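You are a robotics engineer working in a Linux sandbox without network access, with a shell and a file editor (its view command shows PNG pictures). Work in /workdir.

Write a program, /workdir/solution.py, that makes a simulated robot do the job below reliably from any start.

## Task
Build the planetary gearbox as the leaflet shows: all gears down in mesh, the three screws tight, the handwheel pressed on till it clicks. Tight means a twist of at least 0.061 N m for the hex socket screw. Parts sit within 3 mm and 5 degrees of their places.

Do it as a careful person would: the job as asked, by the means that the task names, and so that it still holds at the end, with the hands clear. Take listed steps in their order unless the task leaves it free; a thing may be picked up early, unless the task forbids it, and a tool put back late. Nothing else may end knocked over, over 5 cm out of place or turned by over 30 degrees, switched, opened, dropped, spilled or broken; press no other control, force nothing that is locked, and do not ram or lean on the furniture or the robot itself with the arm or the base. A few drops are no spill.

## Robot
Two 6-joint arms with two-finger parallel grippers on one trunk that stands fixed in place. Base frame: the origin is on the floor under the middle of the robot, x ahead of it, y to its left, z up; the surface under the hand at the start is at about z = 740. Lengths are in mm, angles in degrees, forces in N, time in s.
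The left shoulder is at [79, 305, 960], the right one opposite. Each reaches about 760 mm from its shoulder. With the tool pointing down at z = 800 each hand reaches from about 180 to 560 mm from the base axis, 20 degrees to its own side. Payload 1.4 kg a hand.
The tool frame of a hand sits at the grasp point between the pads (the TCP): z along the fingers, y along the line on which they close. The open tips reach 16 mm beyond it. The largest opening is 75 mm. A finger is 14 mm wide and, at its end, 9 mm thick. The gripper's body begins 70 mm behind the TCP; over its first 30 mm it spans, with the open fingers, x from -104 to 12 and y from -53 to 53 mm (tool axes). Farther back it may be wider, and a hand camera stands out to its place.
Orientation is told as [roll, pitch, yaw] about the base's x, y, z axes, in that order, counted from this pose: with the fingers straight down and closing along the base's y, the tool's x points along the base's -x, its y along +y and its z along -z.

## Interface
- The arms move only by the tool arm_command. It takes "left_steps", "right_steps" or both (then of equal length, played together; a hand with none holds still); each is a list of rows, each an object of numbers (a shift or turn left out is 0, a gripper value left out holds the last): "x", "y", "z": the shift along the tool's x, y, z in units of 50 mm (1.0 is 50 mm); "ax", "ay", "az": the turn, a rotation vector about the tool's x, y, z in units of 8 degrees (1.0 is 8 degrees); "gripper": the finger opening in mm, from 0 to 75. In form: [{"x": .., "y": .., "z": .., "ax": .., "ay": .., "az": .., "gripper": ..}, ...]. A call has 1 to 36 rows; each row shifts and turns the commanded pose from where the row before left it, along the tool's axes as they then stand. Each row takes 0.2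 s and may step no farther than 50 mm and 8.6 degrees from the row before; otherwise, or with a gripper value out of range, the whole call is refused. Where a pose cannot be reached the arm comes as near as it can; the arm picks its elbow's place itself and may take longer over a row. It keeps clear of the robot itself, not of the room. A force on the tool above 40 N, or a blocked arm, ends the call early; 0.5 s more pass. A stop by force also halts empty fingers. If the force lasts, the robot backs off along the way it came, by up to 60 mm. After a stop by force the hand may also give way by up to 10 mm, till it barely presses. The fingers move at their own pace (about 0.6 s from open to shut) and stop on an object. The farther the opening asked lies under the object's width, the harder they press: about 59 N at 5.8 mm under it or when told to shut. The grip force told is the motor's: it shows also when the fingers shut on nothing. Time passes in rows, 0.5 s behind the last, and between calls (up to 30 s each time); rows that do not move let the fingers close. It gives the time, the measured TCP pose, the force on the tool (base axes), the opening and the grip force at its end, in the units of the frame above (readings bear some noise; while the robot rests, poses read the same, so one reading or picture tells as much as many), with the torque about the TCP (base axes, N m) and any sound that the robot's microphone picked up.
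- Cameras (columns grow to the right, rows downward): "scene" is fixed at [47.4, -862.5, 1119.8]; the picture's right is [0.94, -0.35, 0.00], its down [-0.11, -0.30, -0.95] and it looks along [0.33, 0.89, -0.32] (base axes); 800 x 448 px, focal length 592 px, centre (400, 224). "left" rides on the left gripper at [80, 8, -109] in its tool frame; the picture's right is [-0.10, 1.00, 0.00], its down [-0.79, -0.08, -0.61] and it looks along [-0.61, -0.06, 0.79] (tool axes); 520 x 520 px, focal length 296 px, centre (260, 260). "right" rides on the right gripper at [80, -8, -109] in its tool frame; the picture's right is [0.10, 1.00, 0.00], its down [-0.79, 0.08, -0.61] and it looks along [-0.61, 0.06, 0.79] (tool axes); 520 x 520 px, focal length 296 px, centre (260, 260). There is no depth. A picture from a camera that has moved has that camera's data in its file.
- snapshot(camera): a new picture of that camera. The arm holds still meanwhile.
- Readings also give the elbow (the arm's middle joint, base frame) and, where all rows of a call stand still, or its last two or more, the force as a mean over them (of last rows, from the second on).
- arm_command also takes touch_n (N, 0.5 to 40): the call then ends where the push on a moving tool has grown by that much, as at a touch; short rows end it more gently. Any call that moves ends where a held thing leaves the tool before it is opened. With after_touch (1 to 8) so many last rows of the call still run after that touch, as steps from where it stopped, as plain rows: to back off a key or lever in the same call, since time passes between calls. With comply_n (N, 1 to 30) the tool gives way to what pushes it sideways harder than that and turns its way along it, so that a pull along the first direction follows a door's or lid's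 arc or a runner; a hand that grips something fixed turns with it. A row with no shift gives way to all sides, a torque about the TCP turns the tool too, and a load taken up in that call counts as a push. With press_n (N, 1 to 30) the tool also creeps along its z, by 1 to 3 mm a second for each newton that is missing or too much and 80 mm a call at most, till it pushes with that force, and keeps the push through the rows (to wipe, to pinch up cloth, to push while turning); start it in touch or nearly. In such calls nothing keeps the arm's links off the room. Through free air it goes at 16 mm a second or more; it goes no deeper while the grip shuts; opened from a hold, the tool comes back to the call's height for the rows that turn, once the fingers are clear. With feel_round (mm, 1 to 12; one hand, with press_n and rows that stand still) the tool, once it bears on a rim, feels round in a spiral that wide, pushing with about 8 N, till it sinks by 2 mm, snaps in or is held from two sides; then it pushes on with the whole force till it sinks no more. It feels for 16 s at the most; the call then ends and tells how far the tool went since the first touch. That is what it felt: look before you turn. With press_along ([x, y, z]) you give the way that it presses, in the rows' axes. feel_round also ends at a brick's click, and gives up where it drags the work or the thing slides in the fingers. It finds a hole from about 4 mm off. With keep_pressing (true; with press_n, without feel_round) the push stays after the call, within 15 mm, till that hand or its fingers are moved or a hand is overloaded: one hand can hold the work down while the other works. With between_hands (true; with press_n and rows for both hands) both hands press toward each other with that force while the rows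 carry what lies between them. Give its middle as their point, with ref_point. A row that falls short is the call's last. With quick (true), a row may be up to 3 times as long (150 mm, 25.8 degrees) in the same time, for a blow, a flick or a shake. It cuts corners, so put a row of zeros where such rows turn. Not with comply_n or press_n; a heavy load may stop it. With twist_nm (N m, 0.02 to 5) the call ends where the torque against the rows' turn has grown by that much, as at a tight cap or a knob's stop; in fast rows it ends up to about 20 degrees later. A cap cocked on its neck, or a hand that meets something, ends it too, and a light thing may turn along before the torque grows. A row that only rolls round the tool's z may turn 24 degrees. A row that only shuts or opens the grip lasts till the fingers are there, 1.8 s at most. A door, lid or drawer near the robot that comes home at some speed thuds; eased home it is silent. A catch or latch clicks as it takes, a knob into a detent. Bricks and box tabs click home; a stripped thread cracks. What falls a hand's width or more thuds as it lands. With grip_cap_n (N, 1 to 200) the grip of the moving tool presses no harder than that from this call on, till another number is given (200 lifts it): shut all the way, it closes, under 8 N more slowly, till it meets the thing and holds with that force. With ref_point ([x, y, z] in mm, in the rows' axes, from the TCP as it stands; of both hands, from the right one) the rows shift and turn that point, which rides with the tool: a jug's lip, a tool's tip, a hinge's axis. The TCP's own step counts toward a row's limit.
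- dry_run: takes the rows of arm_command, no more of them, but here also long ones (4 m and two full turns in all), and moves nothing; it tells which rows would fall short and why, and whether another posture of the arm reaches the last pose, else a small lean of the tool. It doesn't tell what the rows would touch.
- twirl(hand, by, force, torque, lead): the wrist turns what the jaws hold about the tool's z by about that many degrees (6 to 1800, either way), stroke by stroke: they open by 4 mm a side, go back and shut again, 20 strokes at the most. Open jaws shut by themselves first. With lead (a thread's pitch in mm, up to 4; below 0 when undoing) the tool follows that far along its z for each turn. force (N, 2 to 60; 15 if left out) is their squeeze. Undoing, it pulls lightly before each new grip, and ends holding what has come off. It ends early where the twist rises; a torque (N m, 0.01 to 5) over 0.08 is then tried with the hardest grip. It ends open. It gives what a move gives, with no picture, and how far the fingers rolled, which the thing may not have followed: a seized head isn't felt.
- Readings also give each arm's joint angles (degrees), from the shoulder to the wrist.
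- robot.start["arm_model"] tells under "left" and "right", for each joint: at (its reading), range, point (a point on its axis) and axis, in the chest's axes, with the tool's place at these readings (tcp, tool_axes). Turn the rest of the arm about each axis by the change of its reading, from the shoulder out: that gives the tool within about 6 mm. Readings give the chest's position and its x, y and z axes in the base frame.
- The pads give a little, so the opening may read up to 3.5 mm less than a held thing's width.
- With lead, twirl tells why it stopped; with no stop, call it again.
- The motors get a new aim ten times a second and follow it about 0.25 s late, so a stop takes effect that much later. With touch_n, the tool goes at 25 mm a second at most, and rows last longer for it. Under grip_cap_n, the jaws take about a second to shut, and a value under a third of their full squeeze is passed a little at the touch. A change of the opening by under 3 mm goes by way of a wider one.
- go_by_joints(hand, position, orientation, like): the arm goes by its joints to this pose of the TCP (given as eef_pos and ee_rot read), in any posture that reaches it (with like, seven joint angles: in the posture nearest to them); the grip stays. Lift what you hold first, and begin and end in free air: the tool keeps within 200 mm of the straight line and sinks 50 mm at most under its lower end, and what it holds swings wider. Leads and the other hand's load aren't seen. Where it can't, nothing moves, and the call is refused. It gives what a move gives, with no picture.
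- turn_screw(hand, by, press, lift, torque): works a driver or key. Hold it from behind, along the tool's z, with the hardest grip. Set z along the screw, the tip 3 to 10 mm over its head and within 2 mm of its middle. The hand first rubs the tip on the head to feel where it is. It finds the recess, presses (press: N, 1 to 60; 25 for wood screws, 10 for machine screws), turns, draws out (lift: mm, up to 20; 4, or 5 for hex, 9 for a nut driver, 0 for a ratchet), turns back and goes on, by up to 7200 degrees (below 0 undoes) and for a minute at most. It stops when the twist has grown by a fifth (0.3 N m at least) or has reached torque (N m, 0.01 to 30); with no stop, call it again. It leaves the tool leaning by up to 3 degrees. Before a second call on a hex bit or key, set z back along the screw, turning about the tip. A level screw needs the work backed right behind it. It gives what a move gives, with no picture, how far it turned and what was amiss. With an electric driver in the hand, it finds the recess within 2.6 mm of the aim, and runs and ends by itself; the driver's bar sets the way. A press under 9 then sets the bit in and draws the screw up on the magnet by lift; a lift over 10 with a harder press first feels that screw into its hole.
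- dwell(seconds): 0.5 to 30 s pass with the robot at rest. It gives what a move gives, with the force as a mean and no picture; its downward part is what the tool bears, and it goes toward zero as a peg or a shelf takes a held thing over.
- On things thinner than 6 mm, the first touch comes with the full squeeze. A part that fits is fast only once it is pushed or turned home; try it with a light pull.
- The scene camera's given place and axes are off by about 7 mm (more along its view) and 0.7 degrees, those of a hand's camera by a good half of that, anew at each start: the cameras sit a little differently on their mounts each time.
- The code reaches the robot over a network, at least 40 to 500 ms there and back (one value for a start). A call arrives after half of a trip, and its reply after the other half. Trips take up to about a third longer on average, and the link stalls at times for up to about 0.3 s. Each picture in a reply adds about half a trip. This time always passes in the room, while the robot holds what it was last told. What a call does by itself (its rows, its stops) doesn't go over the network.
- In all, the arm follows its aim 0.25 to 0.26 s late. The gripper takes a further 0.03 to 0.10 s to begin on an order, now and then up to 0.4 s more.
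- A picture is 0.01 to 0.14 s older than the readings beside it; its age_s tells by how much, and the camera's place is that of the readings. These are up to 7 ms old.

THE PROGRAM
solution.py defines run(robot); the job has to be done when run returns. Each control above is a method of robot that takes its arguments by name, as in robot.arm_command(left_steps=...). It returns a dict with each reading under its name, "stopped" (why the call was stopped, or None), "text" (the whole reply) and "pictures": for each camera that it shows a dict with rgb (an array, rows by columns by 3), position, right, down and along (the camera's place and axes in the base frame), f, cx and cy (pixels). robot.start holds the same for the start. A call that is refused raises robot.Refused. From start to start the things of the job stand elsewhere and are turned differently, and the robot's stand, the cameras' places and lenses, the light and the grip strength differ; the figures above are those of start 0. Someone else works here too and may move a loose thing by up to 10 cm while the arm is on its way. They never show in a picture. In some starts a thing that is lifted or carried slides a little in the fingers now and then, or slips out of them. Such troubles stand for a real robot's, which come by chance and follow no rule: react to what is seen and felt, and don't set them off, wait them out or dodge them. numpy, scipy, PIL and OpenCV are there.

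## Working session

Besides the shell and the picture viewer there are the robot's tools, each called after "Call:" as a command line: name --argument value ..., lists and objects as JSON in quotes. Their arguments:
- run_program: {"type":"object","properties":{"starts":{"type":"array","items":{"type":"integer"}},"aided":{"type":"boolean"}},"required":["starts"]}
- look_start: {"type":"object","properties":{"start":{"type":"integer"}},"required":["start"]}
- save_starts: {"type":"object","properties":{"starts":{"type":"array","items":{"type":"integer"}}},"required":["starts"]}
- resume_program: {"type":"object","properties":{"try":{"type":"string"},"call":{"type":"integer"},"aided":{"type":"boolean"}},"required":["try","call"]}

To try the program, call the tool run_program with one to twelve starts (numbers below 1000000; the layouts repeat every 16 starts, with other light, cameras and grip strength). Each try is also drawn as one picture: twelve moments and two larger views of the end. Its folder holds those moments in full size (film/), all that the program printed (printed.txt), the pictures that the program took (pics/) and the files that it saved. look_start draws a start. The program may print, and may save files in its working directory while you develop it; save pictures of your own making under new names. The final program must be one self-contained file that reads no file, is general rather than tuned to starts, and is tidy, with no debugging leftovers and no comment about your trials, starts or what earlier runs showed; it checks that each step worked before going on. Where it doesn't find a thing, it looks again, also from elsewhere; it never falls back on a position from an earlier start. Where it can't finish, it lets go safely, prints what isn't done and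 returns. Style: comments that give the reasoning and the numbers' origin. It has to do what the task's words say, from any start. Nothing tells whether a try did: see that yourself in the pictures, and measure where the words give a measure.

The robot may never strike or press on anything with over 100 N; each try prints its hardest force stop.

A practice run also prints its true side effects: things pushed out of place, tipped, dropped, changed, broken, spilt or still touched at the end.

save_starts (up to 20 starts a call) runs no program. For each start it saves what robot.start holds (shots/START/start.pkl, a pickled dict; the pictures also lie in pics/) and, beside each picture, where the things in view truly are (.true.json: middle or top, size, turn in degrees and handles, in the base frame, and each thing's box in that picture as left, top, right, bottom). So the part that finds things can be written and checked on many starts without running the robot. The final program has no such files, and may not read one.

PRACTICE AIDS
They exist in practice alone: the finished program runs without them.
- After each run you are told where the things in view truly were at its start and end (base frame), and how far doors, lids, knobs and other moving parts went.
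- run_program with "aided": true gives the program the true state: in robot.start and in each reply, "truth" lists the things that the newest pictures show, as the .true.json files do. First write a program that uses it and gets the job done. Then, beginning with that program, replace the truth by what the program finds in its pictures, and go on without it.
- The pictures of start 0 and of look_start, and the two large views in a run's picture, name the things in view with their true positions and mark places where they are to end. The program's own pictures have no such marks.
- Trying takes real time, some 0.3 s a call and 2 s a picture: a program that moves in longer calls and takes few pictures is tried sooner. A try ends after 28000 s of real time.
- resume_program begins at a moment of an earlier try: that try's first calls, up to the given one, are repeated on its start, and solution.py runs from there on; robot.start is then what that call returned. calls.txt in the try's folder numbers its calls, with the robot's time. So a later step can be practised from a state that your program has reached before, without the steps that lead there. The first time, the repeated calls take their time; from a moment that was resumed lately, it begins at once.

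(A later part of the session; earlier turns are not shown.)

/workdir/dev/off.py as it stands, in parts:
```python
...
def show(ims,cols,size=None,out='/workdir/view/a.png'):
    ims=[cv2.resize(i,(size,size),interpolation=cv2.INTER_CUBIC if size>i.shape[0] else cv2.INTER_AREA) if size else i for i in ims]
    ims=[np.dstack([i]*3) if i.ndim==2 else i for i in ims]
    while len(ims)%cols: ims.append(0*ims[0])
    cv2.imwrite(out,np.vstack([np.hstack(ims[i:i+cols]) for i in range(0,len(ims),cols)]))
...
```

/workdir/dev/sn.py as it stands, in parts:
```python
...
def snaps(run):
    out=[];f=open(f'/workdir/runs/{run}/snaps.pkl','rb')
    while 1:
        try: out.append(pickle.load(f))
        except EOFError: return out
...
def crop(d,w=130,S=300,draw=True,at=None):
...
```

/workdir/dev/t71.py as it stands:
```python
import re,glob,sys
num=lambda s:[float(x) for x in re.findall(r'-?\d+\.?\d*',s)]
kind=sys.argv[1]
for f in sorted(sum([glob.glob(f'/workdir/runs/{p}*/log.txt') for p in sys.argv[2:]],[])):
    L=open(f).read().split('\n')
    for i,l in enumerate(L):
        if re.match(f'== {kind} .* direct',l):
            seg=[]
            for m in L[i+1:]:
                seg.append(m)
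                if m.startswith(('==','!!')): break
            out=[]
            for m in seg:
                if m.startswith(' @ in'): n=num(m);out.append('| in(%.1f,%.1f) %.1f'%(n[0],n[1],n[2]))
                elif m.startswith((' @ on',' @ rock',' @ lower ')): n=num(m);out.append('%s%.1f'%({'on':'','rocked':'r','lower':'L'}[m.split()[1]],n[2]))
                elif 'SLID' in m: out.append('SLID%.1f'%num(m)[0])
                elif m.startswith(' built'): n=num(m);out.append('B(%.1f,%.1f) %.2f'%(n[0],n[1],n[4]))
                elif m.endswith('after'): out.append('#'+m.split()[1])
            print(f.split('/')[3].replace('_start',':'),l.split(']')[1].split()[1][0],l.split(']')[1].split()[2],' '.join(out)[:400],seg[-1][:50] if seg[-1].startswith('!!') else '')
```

View /workdir/view/a.png

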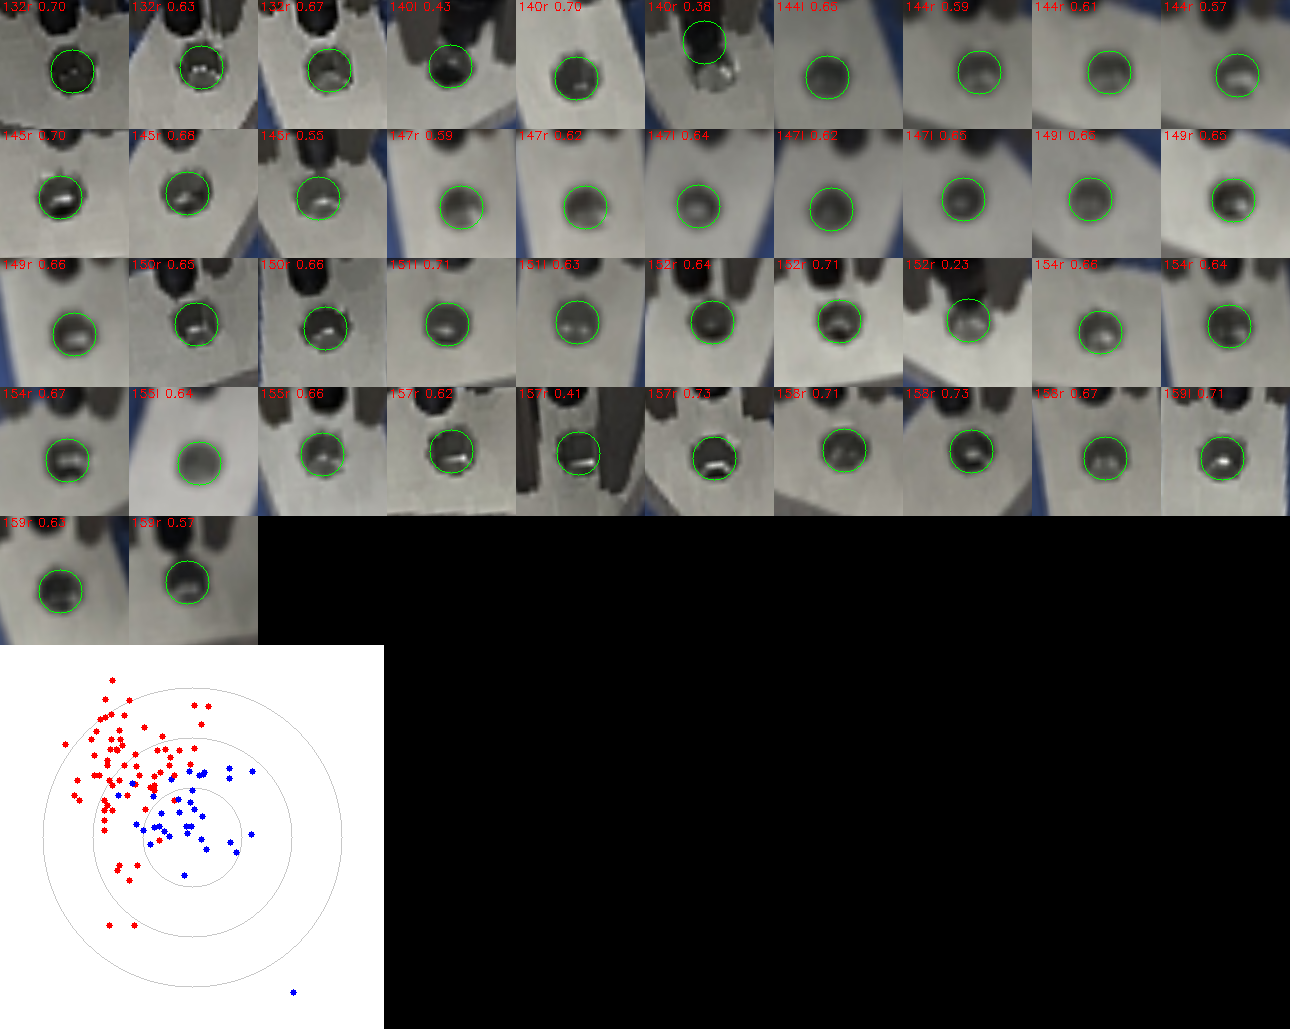

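```bash
cd /workdir; for k in keeper "ring gear" handwheel "sun gear"; do echo $k; python3 dev/t71.py "$k" 030 | cut -c5-330; done; grep -E "@ lowered" runs/030_start1{44,50}/log.txt | cut -c14-120
```

```text
keeper
144 l 0 | in(-0.3,0.8) 38.5 37.8 | in(0.8,0.9) 38.7 37.8 | in(0.8,-0.0) 46.7 46.7 | in(0.2,-0.1) 37.5 36.9 | in(1.0,-0.4) 37.3 36.8 | in(-0.4,2.4) 35.7 32.9 | in(-0.3,-1.2) 37.1 36.2 | in(-0.6,-1.7) 46.7 46.5 | in(1.7,1.9) 34.2 30.6 | in(-1.6,-0.8) 46.0 46.0 | in(0.4,0.1) 36.4 35.3 !! trouble the keeper did not go down
144 l 0 | in(-0.7,1.3) 36.8 26.6 #77 B(-0.3,0.3) 0.86 
145 r -7 | in(-0.5,0.6) 28.1 25.9 #59 B(-0.3,0.1) 0.89 
147 l 0 | in(-0.2,-0.7) 38.8 38.3 | in(-0.0,0.0) 26.4 25.2 #58 B(0.5,-0.3) 0.85 
149 r 0 | in(-0.4,-0.5) 26.9 25.8 #60 B(0.0,0.1) 0.85 
150 r 0 | in(0.8,-0.7) 26.0 25.7 #60 B(0.3,-0.1) 0.88 
151 l 0 | in(0.2,-0.0) 38.5 38.2 | in(-0.2,-0.0) 38.6 38.1 | in(0.7,-0.6) 38.6 38.1 | in(-0.7,0.7) 38.4 38.1 | in(0.6,-0.3) 38.4 38.1 | in(0.3,1.5) 26.5 25.1 #63 B(0.2,-0.2) 0.87 
152 r 0 | in(0.5,-0.3) 26.4 26.2 #87 B(0.0,-0.4) 0.88 
154 r 0 | in(-0.2,0.0) 26.7 25.2 #55 B(0.2,-0.2) 0.87 
155 l 0 | in(-0.1,-0.6) 38.4 28.0 #55 B(-0.1,0.5) 0.87 
157 r 0 | in(0.0,0.3) 38.0 37.9 | in(-0.1,-0.1) 26.5 25.3 #63 B(-0.2,0.3) 0.86 
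158 r 0 | in(0.1,1.3) 37.9 38.0 | in(-0.4,-0.9) 38.1 38.1 | in(1.1,-0.0) 26.1 25.3 #61 B(0.0,-0.3) 0.86 
159 l 0 | in(-0.7,0.7) 25.9 25.0 #57 B(-0.3,0.1) 0.86 
ring gear
144 l 0 | in(-0.7,-0.1) 24.6 22.6 r21.0 | in(1.8,1.3) 23.0 19.6 r16.2 | in(2.6,1.3) 20.2 17.2 16.6 r16.3 | in(-1.7,-1.4) 30.2 28.8 r28.1 | in(0.6,-0.6) 19.6 17.9 17.3 r16.5 #54 B(1.3,-4.2) 0.77 
145 r 0 | in(-2.1,-0.4) 17.1 11.2 #53 B(-0.8,1.1) 0.92 
147 l 0 | in(0.0,0.3) 16.6 9.2 #51 B(0.2,1.7) 0.91 
149 l 0 | in(-0.5,-0.3) 17.2 8.3 #54 B(-0.8,1.7) 0.91 
150 r 0  !! trouble stopped in row 2 (right hand): the held
150 r 0 | in(-0.2,-0.7) 24.8 24.7 r20.0 | in(-0.3,-0.4) 20.9 19.5 r18.2 | in(2.8,-1.6) 22.5 21.3 r19.8 | in(-1.2,0.7) 17.2 10.2 #54 B(-1.2,1.2) 0.91 
151 l 0 | in(0.3,-1.2) 29.3 18.2 17.3 r17.4 | in(-0.0,-1.2) 19.2 17.8 17.4 r17.6 | in(0.2,-0.8) 30.4 18.1 17.1 r17.0 #52 B(-2.0,-1.2) 0.93 
152 r -7 | in(0.6,1.5) 26.2 26.2 r26.2 | in(0.3,-0.2) 26.6 26.5 r24.9 | in(-1.5,0.1) 27.2 27.4 r27.3 | in(-1.3,1.1) 24.7 24.4 r24.3 | in(3.2,0.7) 23.4 23.3 r23.0 | in(0.0,-0.1) 27.2 27.4 r27.5 | in(-1.0,-0.5) 26.6 26.7 r26.7 | in(0.4,-0.7) 26.9 26.9 r27.2 | in(1.3,0.3) 23.8 23.2 r18.2 | in(-2.7,0.2) 27.5 27.6 r27.1 | in(0.3,
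152 r -7 | in(-0.3,-0.7) 17.9 9.2 #81 B(0.1,0.0) 0.92 
154 l 0 SLID2.6 SLID4.6 | in(1.1,-1.2) 21.2 7.8 #49 B(-1.4,0.3) 0.92 
155 l 0 | in(0.0,-0.7) 24.7 22.7 r11.2 #45 B(-1.0,-0.9) 0.91 
157 r 0 | in(-0.1,0.3) 16.6 7.8 #52 B(-1.6,-0.5) 0.91 
158 r 0 | in(0.6,-0.1) 24.6 23.6 r10.9 #53 B(-1.9,-0.6) 0.92 
159 l 0 | in(0.3,0.4) 15.4 8.0 #51 B(0.0,-1.4) 0.92 
handwheel
144 r 0 | in(0.4,1.0) 49.0 48.5 | in(0.1,-0.1) 49.1 48.6 | in(-0.5,-0.6) 43.9 38.9 #224 B(0.4,0.6) 0.98 
145 r 0 | in(-0.1,-0.1) 42.9 38.7 #150 B(0.0,0.1) 0.98 
147 l 0 | in(1.0,-0.7) 48.9 47.8 | in(-1.6,1.8) 40.5 38.3 #182 B(-0.4,0.1) 0.97 
149 r 0 | in(-1.0,-0.7) 43.9 39.1 #143 B(-0.2,0.5) 0.98 
150 r 0 | in(0.0,0.0) 43.3 38.8 #190 B(-0.5,-0.2) 0.98 
151 l 0 | in(0.1,0.1) 43.7 37.9 #147 B(0.4,-0.1) 0.98 
152 r -14 | in(0.7,-0.0) 43.7 38.7 #257 B(0.8,-0.2) 0.98 
154 r 0 | in(1.4,0.9) 48.9 47.7 | in(-1.0,-0.3) 44.3 38.0 #149 B(0.7,0.8) 0.98 
158 r 0 | in(-0.2,-1.1) 43.6 38.3 #138 B(-0.1,-0.0) 0.98 
159 r 14 | in(0.0,-0.0) 49.7 48.4 | in(-1.9,-0.4) 44.3 38.7 #140 B(0.5,1.0) 0.96 
sun gear
144 r 0 | in(-0.1,-0.6) 15.8 10.5 #25 B(-0.5,-0.1) 0.93 
145 r 0 | in(0.1,0.6) 16.4 10.9 #21 B(-0.5,-0.4) 0.95 
147 l 0 | in(-0.8,0.6) 16.3 12.1 #26 B(-0.3,0.2) 0.94 
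149 r 0 | in(-0.2,-0.6) 17.0 10.7 #30 B(-0.7,0.1) 0.93 
150 r 0  !! trouble the sun gear is not where it was
150 r 0 | in(0.6,-0.4) 16.0 10.5 #22 B(-0.9,0.1) 0.92 
151 r 0 | in(0.2,-0.0) 15.9 10.1 #26 B(-0.9,-0.0) 0.92 
152 r 0 | in(0.6,0.2) 16.2 11.4 #28 B(-0.6,-0.1) 0.94 
154 r 0 | in(-0.1,-0.4) 16.2 10.0 #24 B(-0.7,-0.2) 0.93 
155 r 0 | in(1.6,0.1) 17.5 9.4 #21 B(-0.6,-0.3) 0.94 
157 r 7 | in(0.5,-0.5) 16.8 9.7 #23 B(-0.8,0.0) 0.93 
158 r 0 | in(1.2,-0.7) 15.4 10.1 #25 B(-0.8,-0.1) 0.94 
159 r 0 | in(0.4,0.3) 17.8 10.7 #27 B(-0.7,0.0) 0.93 
t144/log.txt: @ lowered [0.3 -2.1 45.0 0.2 0.1 0.1] 785.33 [0.0 0.1 1.8] 
t144/log.txt: @ lowered [-5.6 -2.1 34.5 -0.0 0.1 0.1] 774.42 [1.3 -0.1 2.0] 
t144/log.txt: @ lowered [0.0 -0.5 34.7 0.1 0.5 0.3] 774.16 [0.6 1.0 2.8] 
t144/log.txt: @ lowered [0.2 1.3 29.9 1.1 0.3 -0.1] 769.87 [-0.1 0.7 2.2] 
t150/log.txt: @ lowered [1.3 0.2 45.3 0.5 0.3 -0.2] 783.48 [0.0 0.4 1.2] 
t150/log.txt: @ lowered [-3.5 -6.2 34.0 0.1 0.4 -0.0] 772.28 [-0.3 0.3 2.1] 
t150/log.txt: @ lowered [-0.8 -0.4 31.8 -0.2 0.2 0.0] 769.65 [1.1 -0.3 1.9] 
```

```bash
cd /workdir; for k in bearing planet; do echo $k; python3 dev/t71.py "$k" 030 | cut -c5-260 | sed 's/ #[0-9]*//' | awk 'gsub(/in\(/,"(")>1 || /!!/'; done
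```

```text
bearing
144 r 0 | (0.1,0.9) 29.0 28.5 | (-1.2,-1.5) 22.7 11.0 B(-0.2,0.1) 0.72 
144 r 0 | (-0.0,1.2) 28.2 27.8 | (0.8,-0.5) 28.2 27.8 | (-1.5,-0.4) 23.3 10.8 B(-0.4,0.2) 0.75 
147 r 0 | (1.5,-0.3) 28.7 27.8 | (-1.2,-0.8) 25.6 10.9 B(-0.9,-0.0) 0.71 
147 r 0 | (0.8,-0.8) 29.0 27.2 | (0.2,-0.4) 28.7 27.4 | (-1.1,-0.6) 23.5 9.8 B(0.1,0.1) 0.82 
149 r 0 | (0.5,-0.0) 29.0 28.4 | (-0.6,-0.6) 24.5 11.1 B(-0.2,0.3) 0.67 
149 r 0 | (-0.1,-0.9) 28.3 27.9 | (0.7,-0.1) 28.3 28.0 | (-1.4,-0.6) 23.8 10.4 B(-0.8,-0.0) 0.73 
149 r 0 | (-0.0,1.1) 29.1 28.4 | (-1.0,-0.7) 23.6 10.8 B(-0.0,0.0) 0.72 
151 r 0 | (1.1,1.0) 28.3 27.6 | (-0.5,-0.2) 27.5 10.9 B(-0.2,-0.0) 0.72 
151 r 0 | (0.6,0.1) 28.1 27.3 | (-0.2,-0.4) 28.1 27.0 | (-0.3,-0.1) 22.9 9.6 B(-0.3,-0.2) 0.73 
151 r -7 | (1.6,0.4) 28.2 27.4 | (-1.3,-0.2) 25.0 10.0 B(-0.1,-0.1) 0.82 
152 r -7 | (0.2,-0.1) 28.2 28.2 | (-0.3,-0.4) 22.2 10.7 B(0.2,0.1) 0.86 
154 r 0 | (-0.1,-0.5) 28.9 27.9 | (-1.2,0.1) 26.6 11.4 B(-0.4,-0.1) 0.67 
154 r 0 | (0.2,-0.2) 28.4 27.3 | (-1.2,-0.4) 23.8 9.9 B(-0.6,-0.2) 0.66 
154 r 0 | (-0.0,-0.7) 28.7 27.6 | (-1.5,-0.7) 23.7 10.2 B(-0.4,-0.0) 0.77 
157 r 0 | (1.6,0.0) 27.9 26.6 | (-0.9,0.2) 28.1 26.7 | (0.3,-0.5) 25.6 11.0 B(-0.4,0.0) 0.66 
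158 r 0  !! trouble the bearing is not where it was
159 r 0  !! trouble the bearing is not where it was
159 r 7 | (-0.1,0.7) 29.4 28.5 | (-1.1,0.7) 29.2 28.5 L27.5 | (0.3,-0.0) 23.8 9.9 B(-0.3,0.1) 0.76 
159 r 0 | (1.6,0.5) 29.3 28.4 | (-0.8,0.1) 23.2 10.9 B(-0.3,0.1) 0.72 
planet
144 l 0 | (-0.0,-0.7) 18.0 16.7 r16.8 | (-1.5,0.5) 15.5 10.3 B(0.3,-0.2) 0.96 
147 l 0 | (0.8,0.6) 18.8 17.7 r17.4 | (-1.4,-0.0) 12.2 10.7 B(0.0,-0.1) 0.96 
150 l 7 | (0.9,-2.0) 17.9 16.2 r16.3 | (-0.7,-0.8) 17.9 10.0 B(-0.7,0.1) 0.95 
150 l 7 | (-0.3,-0.5) 23.9 23.3 r22.1 | (-1.9,0.7) 12.9 9.1 B(-1.1,-0.1) 0.95 
152 r -7 | (-0.2,-0.6) 15.2 14.8 r14.4 | (-2.6,-0.2) 20.1 20.4 r20.2 | (-2.4,-0.9) 15.3 15.0 r14.6 | (-2.5,0.0) 19.6 19.7 r15.8 | (-0.5,-0.1) 19.8 19.8 r15.1 B(-0.3,-0.7) 0.97 
154 l 0  !! trouble the planet is not where it was
157 l 7 | (-0.3,0.9) 23.5 22.3 r15.1 | (-1.3,0.3) 14.5 8.2 B(-1.5,-0.3) 0.95 
```

```bash
cd /workdir; for s in 144 151; do awk '/^==/{on=/== ring/} on' runs/030_start$s/log.txt | grep -v "gear planet\|gear sun\|^ base\|@ down" | cut -c1-120 | awk '/mesh/{m=m" "$2;next} {if(m)print "    mesh"m; m=""; print}' | head -62; done
```

```text
== ring gear [315.2 166.1 740.0] direct left 0 0.00 0.15 0.15 0.00 t 459.40
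 refind ring gear [0.1 0.2 0.0] 6.25 0.93 0.87 False
   # 45 find
 touch [-0.1 0.1 0.3] [0.3 -0.1 -0.3] [-1.2 1.7 9.2] 8.52 0
 refind ring gear [-0.1 1.3 0.0] 0.18 0.82 0.77 False
   # 46 find
 at grasp [-0.6 1.2 -2.0]
 shut 9.00 59.20 [-1.5 -1.8 0.7]
   # 47 held
 held [0.6 -49.5 17.1] [0.5 0.4 -0.0] 0.34 0.82 0.76 9.00
   # 48 held
 held [1.3 -49.0 17.1] [-0.6 0.5 -0.0] 0.62 0.77 0.76 9.30
    mesh -8.28 9.85 -9.71 4.85
   # 49 held
 held [1.7 -49.1 17.1] [-0.5 -0.1 -0.0] -0.93 0.78 0.76 9.30
    mesh -8.97 9.60 -9.03 -9.81
 @ trial [0.2 1.3 28.7 -0.4 -0.2 0.2] [0.4 0.5 0.6 -0.4 0.0 0.0]
 @ in [-0.7 -0.1 24.6 -0.6 -0.4 0.1] [1.4 -2.3 3.6] aside [0.0 0.0 0.0] 0 0 0.40
 @ on [-1.1 -1.1 22.6 -0.6 -0.6 0.1] [2.1 -3.3 8.8]
 @ rocked [-1.2 -0.0 21.0 -0.8 -1.1 0.4] [3.1 -4.0 9.9]
   # 50 held
 held [2.6 -50.2 17.1] [-0.9 -1.1 -0.0] -1.88 0.75 0.77 9.20
    mesh -7.54 -9.14 -4.94 -9.24
 @ in [1.8 1.3 23.0 0.6 -0.1 0.6] [2.9 -3.1 4.1] aside [0.4 0.0 0.0] -0.40 0 -0.30
 @ on [1.1 1.4 19.6 0.5 -0.2 0.9] [0.5 -1.5 8.9]
 @ rocked [0.4 2.1 16.2 0.3 -0.4 1.2] [2.3 -2.7 12.5]
   # 51 held
 held [1.9 -52.7 17.1] [0.7 -2.5 -0.0] 1.88 0.49 0.77 9.20
    mesh -8.63 -7.59 -6.58 -8.24
 @ in [2.6 1.3 20.2 0.4 0.4 0.9] [-0.3 0.0 0.8] aside [-0.5 -0.5 0.0] 0 -0.40 -0.30
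 @ on [2.3 1.4 17.2 0.4 0.1 1.0] [0.9 -1.4 9.5]
 @ on [2.3 1.5 16.6 0.4 0.1 1.1] [4.0 -5.8 11.5]
 @ rocked [2.2 1.7 16.3 0.0 0.1 1.3] [2.6 -3.9 12.5]
   # 52 held
 held [2.0 -52.7 17.1] [0.6 -2.5 -0.0] 1.87 0.47 0.77 9.20
    mesh -7.76 -4.78 -8.53 -7.19
 @ in [-1.7 -1.4 30.2 0.9 0.2 0.3] [2.8 -4.3 6.7] aside [-1.3 -1.0 0.0] -0.80 0 -0.30
 @ on [-1.8 -2.3 28.8 0.8 0.5 0.3] [-0.9 3.6 8.4]
 @ rocked [0.1 -3.7 28.1 0.8 1.4 0.2] [1.7 -1.2 8.8]
   # 53 held
 held [2.6 -52.3 17.1] [0.1 -2.1 0.0] -1.87 0.52 0.77 9.20
    mesh -7.93 -6.00 -9.02 -7.94
 @ in [0.6 -0.6 19.6 1.0 0.0 0.1] [0.6 -1.8 4.1] aside [-0.8 -0.3 0.0] 0.70 0 0.70
 @ on [-0.1 -1.0 17.9 1.0 -0.1 0.2] [-0.9 1.7 8.9]
 @ on [-0.3 -0.8 17.3 0.9 -0.2 0.2] [1.1 -1.6 11.4]
 @ rocked [-0.9 0.1 16.5 0.1 -0.1 0.6] [0.0 0.1 10.9]
   # 54 after
 built ring gear [1.3 -4.2 0.0] -0.71 0.77 0.90
== ring gear [376.7 196.6 740.0] direct left 0 0.00 0.08 0.08 0.00 t 459.50
 refind ring gear [-0.4 -1.0 0.0] -0.10 0.96 0.88 False
   # 45 find
 touch [0.6 -0.0 0.8] [0.1 -0.1 0.0] [-0.8 0.7 8.1] 9.14 0
 refind ring gear [-0.8 -0.7 0.0] -0.00 0.82 0.81 False
   # 46 find
 at grasp [-1.3 -1.4 -2.0]
 shut 9.10 51.40 [-2.9 1.6 0.9]
   # 47 held
 held [-1.6 49.6 17.3] [4.6 -0.5 -0.0] -1.88 0.83 0.78 9.10
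   # 48 held
 held [0.2 47.3 17.2] [-1.7 -2.3 0.0] 1.87 0.42 0.77 9.10
    mesh -9.45 7.72 9.57 9.94
   # 49 held
 held [0.2 47.9 17.2] [-1.8 -1.7 0.0] 1.88 0.43 0.78 9.10
    mesh -9.90 9.22 9.44 7.58
 @ trial [1.1 -0.2 32.4 -0.2 -0.1 0.2] [0.4 0.8 0.6 -0.7 0.0 0.0]
 @ in [0.3 -1.2 29.3 -0.2 0.3 0.2] [0.4 -0.4 4.6] aside [0.0 0.0 0.0] 0 0 0.40
 @ on [0.5 -1.1 18.2 -0.3 0.1 0.3] [0.0 0.5 6.4]
 @ on [0.4 -1.2 17.3 -0.3 0.1 0.3] [1.0 0.4 14.0]
 @ rocked [0.4 -2.2 17.4 -0.8 -0.0 0.1] [1.9 0.4 14.1]
   # 50 held
 held [0.2 48.1 17.2] [-1.8 -1.5 0.0] 1.88 0.52 0.78 8.90
    mesh 7.40 6.65 6.23 3.87
 @ in [-0.0 -1.2 19.2 -1.5 0.1 0.2] [1.3 -1.5 2.8] aside [-0.2 0.5 0.0] -0.40 0 0.40
 @ on [-0.4 -1.4 17.8 -1.5 0.1 0.1] [1.2 -0.5 10.8]
 @ on [-0.4 -1.7 17.4 -1.5 0.1 0.1] [1.3 -0.8 13.9]
 @ rocked [-1.0 -2.1 17.6 -1.6 0.0 -0.2] [0.9 -0.9 13.6]
   # 51 held
 held [-0.0 48.9 17.2] [-1.5 -0.6 0.0] 1.88 0.52 0.78 9.10
    mesh 2.54 2.59 -0.86 3.75
 @ in [0.2 -0.8 30.4 -2.7 0.3 0.3] [0.6 -2.3 6.9] aside [-0.4 1.0 0.0] 0 -0.40 0.40
 @ on [-1.7 -1.6 18.1 -2.7 0.4 0.2] [0.6 0.4 4.6]
 @ on [-1.6 -2.1 17.1 -2.7 0.4 0.2] [1.7 -2.1 13.6]
 @ rocked [-1.1 -2.7 17.0 -3.1 0.4 0.2] [0.8 -0.6 14.5]
   # 52 after
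 built ring gear [-2.0 -1.2 0.0] -1.70 0.93 0.92
```

```bash
cd /workdir/dev; cat > t72.py <<'EOF'
from sn import *
ims=[];cols,w,S=map(int,sys.argv[1].split(','))
for a in sys.argv[2:]:
    run,idx=a.split(':');D=snaps(glob.glob('/workdir/runs/*_start'+run)[-1].split('/')[-1] if '_' not in run else run)
    for i in map(int,idx.split(',')):
        d=D[i];im=crop(d,w,S);cv2.putText(im,f"{run} {i} {d['tag']}",(3,14),0,.5,(0,255,255),1)
        im=(255*(im/255.)**0.8).astype(np.uint8);ims.append(im)
show(ims,cols)
EOF
python3 t72.py 3,340,440 151:47,48,50 144:49,51,54
```

```text
(no output)
```

View /workdir/view/a.png

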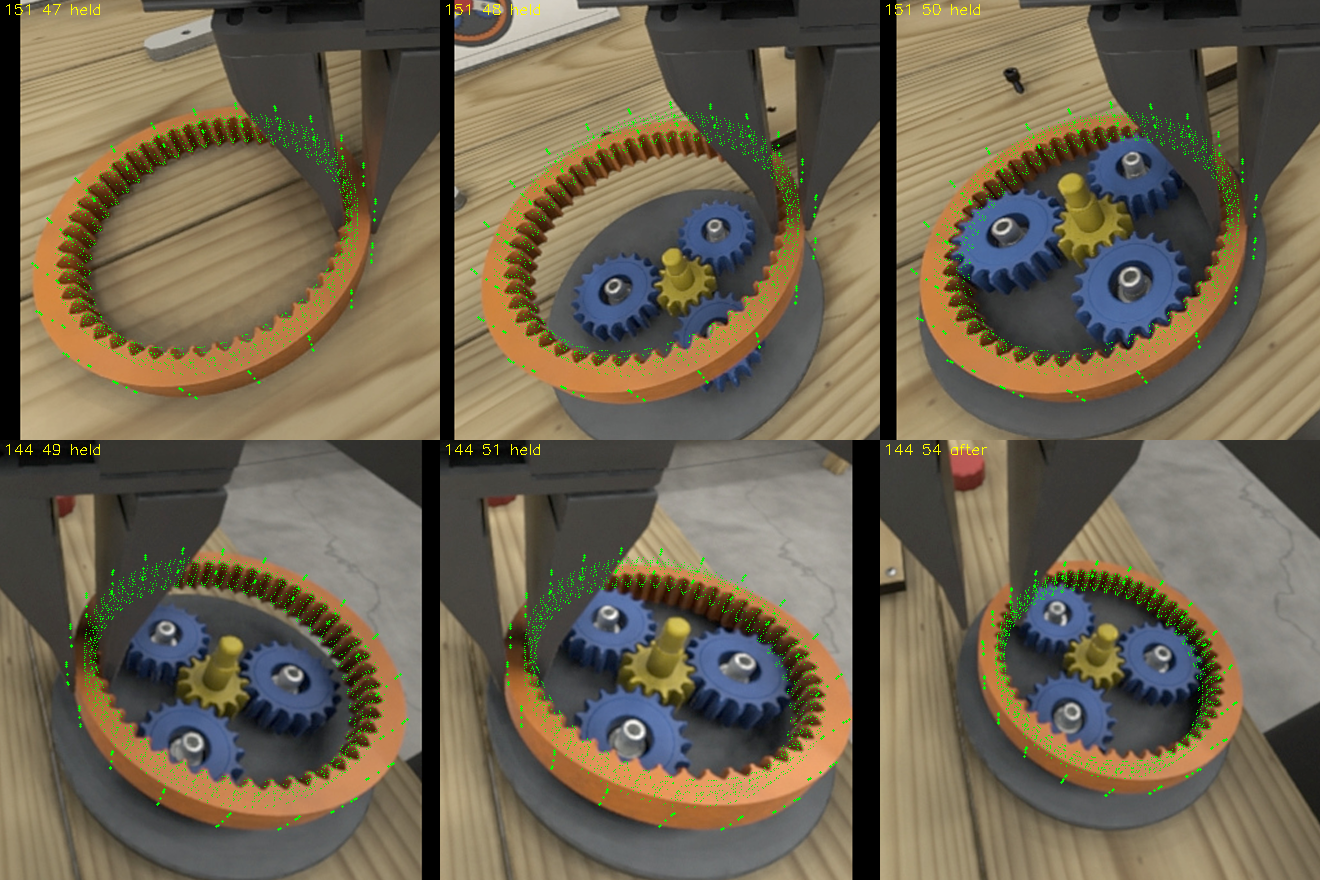

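```bash
cd /workdir; for s in 150 152; do awk '/^==/{on=/== ring/} on' runs/030_start$s/log.txt | grep -E "^==|^!!|held|@ in|@ trial|mesh|shut" | cut -c1-80 | awk '/mesh/{m=m" "$2;next} /#/{n=$2;next} /^ held/{$0=n$0} {if(m)print "    mesh"m; m=""; print}' | head -24; done; for s in 145 147 149 154 155 157 158 159; do awk '/^==/{on=/== ring/} on' runs/030_start$s/log.txt | grep -E "^ held" | cut -c6-70 | awk -v s=$s '{printf "%s %s %s %s  ",$1,$2,$3,$8} END{print s}'; done
```

```text
== ring gear [288.2 78.8 740.0] direct right 0 0.00 0.39 0.39 0.00 t 546.40
 shut 9.20 52.30 [0.2 -0.3 -0.8]
45 held [-0.2 50.0 19.1] [-0.2 -1.8 0.0] -0.23 0.91 0.76 9.20
  cut stopped in row 2 (right hand): the held thing left the tool; the commanded
!! trouble stopped in row 2 (right hand): the held thing left the tool; the comm
== ring gear [302.2 53.8 740.0] direct right 0 0.00 0.39 0.39 0.00 t 639.50
 shut 9.20 52.10 [-1.1 -0.7 -1.3]
48 held [-0.1 50.3 19.4] [0.9 -2.0 0.0] -0.36 0.93 0.76 9.20
49 held [-0.7 50.3 19.4] [0.6 -0.0 0.0] -0.48 0.88 0.76 9.20
    mesh -9.92 9.10 4.16 9.23
50 held [-0.8 50.1 19.4] [0.0 -0.2 0.0] -0.23 0.88 0.76 9.40
    mesh -9.99 9.09 -9.79 9.19
 @ trial [0.8 -0.5 28.3 -0.8 -0.1 0.1] [0.4 0.6 0.4 -0.3 0.0 0.0]
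 @ in [-0.2 -0.7 24.8 0.1 0.1 0.1] [-0.9 -0.7 7.5] aside [0.0 0.0 0.0] 0 0 0.40
51 held [1.1 49.1 19.4] [-1.9 -1.0 0.0] -1.54 0.55 0.77 9.40
    mesh -9.51 9.04 8.02 -7.22
 @ in [-0.3 -0.4 20.9 0.3 0.3 0.2] [-0.6 -0.3 4.1] aside [0.1 0.3 0.0] -0.40 0 -
52 held [-2.6 52.7 19.5] [1.8 2.6 -0.0] 1.16 0.59 0.76 9.30
    mesh -9.24 8.29 6.85 -8.74
 @ in [2.8 -1.6 22.5 -0.3 -0.5 0.1] [1.0 2.4 6.9] aside [0.1 0.6 0.0] 0 -0.40 -0
53 held [-2.5 52.2 19.4] [-0.1 -0.4 0.0] -1.87 0.75 0.76 9.50
    mesh 8.79 -6.30 3.95 8.56
 @ in [-1.2 0.7 17.2 -0.1 -0.3 0.1] [0.8 0.5 0.8] aside [-0.8 1.0 0.0] -0.80 0 -
== ring gear [256.6 19.0 740.0] direct right -7 0.37 1.26 1.64 0.00 t 539.00
 shut 8.90 50.70 [-0.3 -0.3 -0.3]
61 held [0.0 -48.4 19.0] [-0.5 3.0 -0.0] 1.87 0.71 0.75 8.90
62 held [0.5 -48.4 19.1] [-0.5 0.1 -0.0] 0.52 0.72 0.76 8.90
    mesh 6.46 5.60 6.85 6.57
63 held [0.5 -48.4 19.1] [0.0 -0.0 0.0] -0.62 0.72 0.75 8.90
    mesh 5.88 6.13 6.61 7.56
 @ trial [0.0 -0.1 28.6 -0.8 -0.1 -0.3] [0.4 0.6 0.4 -0.5 0.0 0.0]
 @ in [0.6 1.5 26.2 -0.2 -0.3 0.3] [0.2 -0.7 11.4] aside [0.0 0.0 0.0] 0 0 0.40
64 held [0.6 -48.8 19.1] [-0.2 -0.4 -0.0] -1.06 0.75 0.76 8.90
    mesh 3.53 0.00 6.28 8.21
 @ in [0.3 -0.2 26.6 -0.5 -0.2 0.2] [1.6 -1.6 11.5] aside [-0.3 -0.7 0.0] -0.40 
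65 held [0.9 -49.9 19.1] [-0.3 -1.1 -0.0] -1.87 0.69 0.76 8.90
    mesh 4.73 1.80 7.13 8.61
 @ in [-1.5 0.1 27.2 -0.2 -0.4 0.1] [-1.1 -0.3 13.4] aside [-0.6 -0.6 0.0] 0 -0.
66 held [1.6 -50.3 19.2] [-0.7 -0.3 -0.0] -1.87 0.82 0.77 8.90
    mesh 4.96 4.07 7.40 8.87
 @ in [-1.3 1.1 24.7 2.1 -0.5 -0.0] [0.1 -0.2 8.5] aside [0.1 -0.8 0.0] -0.80 0 
67 held [1.1 -50.4 19.1] [0.6 -0.2 -0.0] 0.62 0.69 0.76 8.90
    mesh 8.97 6.09 9.40 -8.22
 @ in [3.2 0.7 23.4 0.9 0.2 0.5] [0.5 -0.6 8.1] aside [0.4 -1.3 0.0] 0.70 0 0.00
68 held [0.4 -51.4 19.1] [0.6 -1.0 0.0] -0.47 0.66 0.77 9.10
    mesh -9.21 9.07 -8.91 -8.80
 @ in [0.0 -0.1 27.2 0.2 0.1 -0.2] [0.4 -0.4 11.9] aside [-0.6 -1.6 0.0] 0 0.70 
[0.3 49.8 18.1] 0.89  [1.0 49.6 18.1] 0.85  [1.3 49.4 18.0] 0.85  145
[-8.6 -50.8 16.4] 0.93  [-8.1 -51.3 16.4] 0.89  [-7.8 -50.9 16.4] 0.91  147
[-7.3 -50.6 16.0] 0.94  [-7.0 -50.7 16.0] 0.92  [-7.0 -50.7 16.0] 0.92  149
[-6.4 51.2 17.9] 0.92  [-3.9 51.6 17.9] 0.70  [-3.8 52.8 20.5] 0.80  154
[-1.1 49.7 17.8] 0.82  [-1.0 50.2 17.8] 0.86  [-1.0 50.2 17.8] 0.87  155
[-0.6 -51.6 20.5] 0.94  [-0.1 -51.5 20.5] 0.94  [0.2 -51.5 20.5] 0.93  157
[0.1 50.6 17.7] 0.93  [0.9 50.4 17.7] 0.88  [1.2 50.1 17.7] 0.87  158
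[-7.5 51.4 16.7] 0.96  [-7.1 51.5 16.7] 0.94  [-7.0 51.5 16.7] 0.93  159
```

```bash
cd /workdir; wc -l src/*.py; cat dev/build.sh; cat dev/dbg.py; cat dev/r7.py
```

```text
   166 src/10_head.py
   347 src/20_view.py
   338 src/30_parts.py
   247 src/40_hand.py
   125 src/50_room.py
   160 src/55_grasp.py
   252 src/60_job.py
   639 src/65_work.py
  2274 total
#!/bin/bash
# build.sh [extra files...]  -> solution.py ; dev/sol.py is the importable library
cd /workdir; cat src/*.py > dev/sol.py; cat src/*.py "$@" > solution.py; python3 -m pyflakes solution.py 2>/dev/null; python3 -c "import ast;ast.parse(open('solution.py').read())"
cat dev/dbg.py | sed 's/open("log.txt", "a")/__import__("sys").stdout/' >> dev/sol.py

# ---- development only
import pickle, time
np.set_printoptions(suppress=True, linewidth=200, precision=2)
_log = open("log.txt", "a")
def note(*a):
    def f(x):
        return f"{x:.2f}" if isinstance(x, (float, np.floating)) else " ".join(map(f, x)) if isinstance(x, (tuple, list)) else "[" + " ".join(f"{v:.1f}" for v in x.ravel()) + "]" if isinstance(x, np.ndarray) else str(x)
    print(*map(f, a), file=_log, flush=True)
def keep(name, obj):
    pickle.dump(obj, open(name + ".pkl", "wb"))
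def freeze(job):
    """Picklable state of a job."""
    return dict(base=(job.base.p, job.base.R), hands=[dict(name=h.name, offsets=h.offsets, mount=(h.mount.p, h.mount.R),
        fingers=h.fingers and h.fingers[1], sightings=[(q, s.p, s.R) for q, s in h.sightings]) for h in job.hands])
def frozen_view(v):
    return dict(hand=v.hand.name, jpg=cv2.imencode('.jpg',np.clip(np.rint(v.rgb),0,255).astype(np.uint8)[...,::-1],[cv2.IMWRITE_JPEG_QUALITY,97,cv2.IMWRITE_JPEG_SAMPLING_FACTOR,cv2.IMWRITE_JPEG_SAMPLING_FACTOR_444])[1], q=v.q, opening=v.opening, focal=v.focal, centre=v.centre)

_snaps = []
def snap(view, tag, kind=None, pose=None):
    d = frozen_view(view); d.update(offsets=view.hand.offsets, mount=(view.hand.mount.p, view.hand.mount.R), tag=tag,
        kind=kind and kind.name, pose=pose and (pose.p, pose.R))
    _snaps.append(0)
    note("   #", len(_snaps) - 1, tag)
    with open("snaps.pkl" if __name__ != "sol" else "/dev/null", "ab") as f:
        pickle.dump(d, f)
def thaw_job(robot, path):
    S = pickle.load(open(path, "rb"))
    job = Job(robot)
    for h, d in zip(job.hands, S["state"]["hands"]):
        h.offsets, h.mount = d["offsets"], Pose(*d["mount"])
    job.base, job.board = Pose(*S["state"]["base"]), Pose(*S["board"])
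    job.bench = Bench.__new__(Bench); job.bench.__dict__.update(S["bench"])
    K = {k.name: k for k in PARTS}
    job.loose = [Thing(K[n], Pose(p, R)) for n, p, R in S["loose"]]
    job.built = [Thing(K[n], Pose(p, R)) for n, p, R in S.get("built", [])]
    return job
def freeze_job(job, name):
    keep(name, dict(state=freeze(job), loose=[(t.kind.name, t.pose.p, t.pose.R) for t in job.loose], built=[(t.kind.name, t.pose.p, t.pose.R) for t in job.built],
        board=(job.board.p, job.board.R), bench=job.bench.__dict__))

def torques(h):
    q = h.q; P = forward(q, h.side); Q = forward(q + 0.01 * np.eye(6), h.side)
    J = np.column_stack([(Q.p - P.p) / 1000 / np.radians(0.01), [turn_vector(R @ P.R.T) / 0.01 for R in Q.R]])
    return J @ np.concatenate([h.force, h.reply[h.name + "_moment"]])
class Counted:
    def __init__(s, robot, n): s.r, s.n = robot, n
    def __getattr__(s, k):
        f = getattr(s.r, k)
        if k in ("start", "Refused"): return f
        def g(**a):
            s.n += 1
            return f(**a)
        return g

def where(job, hand, seat):
    p = job.base.inverse() @ hand.part
    return np.array([*(rz(job.base.yaw - hand.pose.yaw - 180) @ (p.p - seat.p))[:2], p.p[2], wrap(p.yaw - seat.yaw), *p.R[:2, 2] * 57.3])
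_truth = [None]
def _look(self):
    reply = self.robot.snapshot(camera=self.name); _truth[0] = reply.get("truth")
    return View(self, reply["pictures"][self.name])
Hand.look = _look
def truly(job, hand):
    T = _truth[0]
    if not T: return ""
    T = T["things"] if isinstance(T, dict) else T
    B = [t for t in T if t["name"] == "gearbox base"]; S = [t for t in T if "screw" in t["name"]]
    if not B or not S: return "T-"
    s = min(S, key=lambda t: np.linalg.norm(np.array(t["centre"]) - hand.pose.p)); c = np.array(s["centre"])
    posts = [np.array(B[0]["centre"]) + polar(POST_CIRCLE, B[0]["yaw"] + a) for a in POST_ANGLES]
    d = c - min(posts, key=lambda p: flat(p - c))
    return f"TRUE {np.round((rz(-hand.pose.yaw - 180) @ d)[:2], 1)} tip {c[2] - 747.5:.1f} foot {s['foot_top_z'][0] - 740} tilt {s['tilt']}"
_run = run
def run(robot):
    import traceback, resource
    try:
        _run(robot)
    except Exception:
        note(traceback.format_exc()); print("CRASH", traceback.format_exc()[-300:])
    note("maxrss MB", resource.getrusage(resource.RUSAGE_SELF).ru_maxrss / 1024, "cpu", time.process_time())
```

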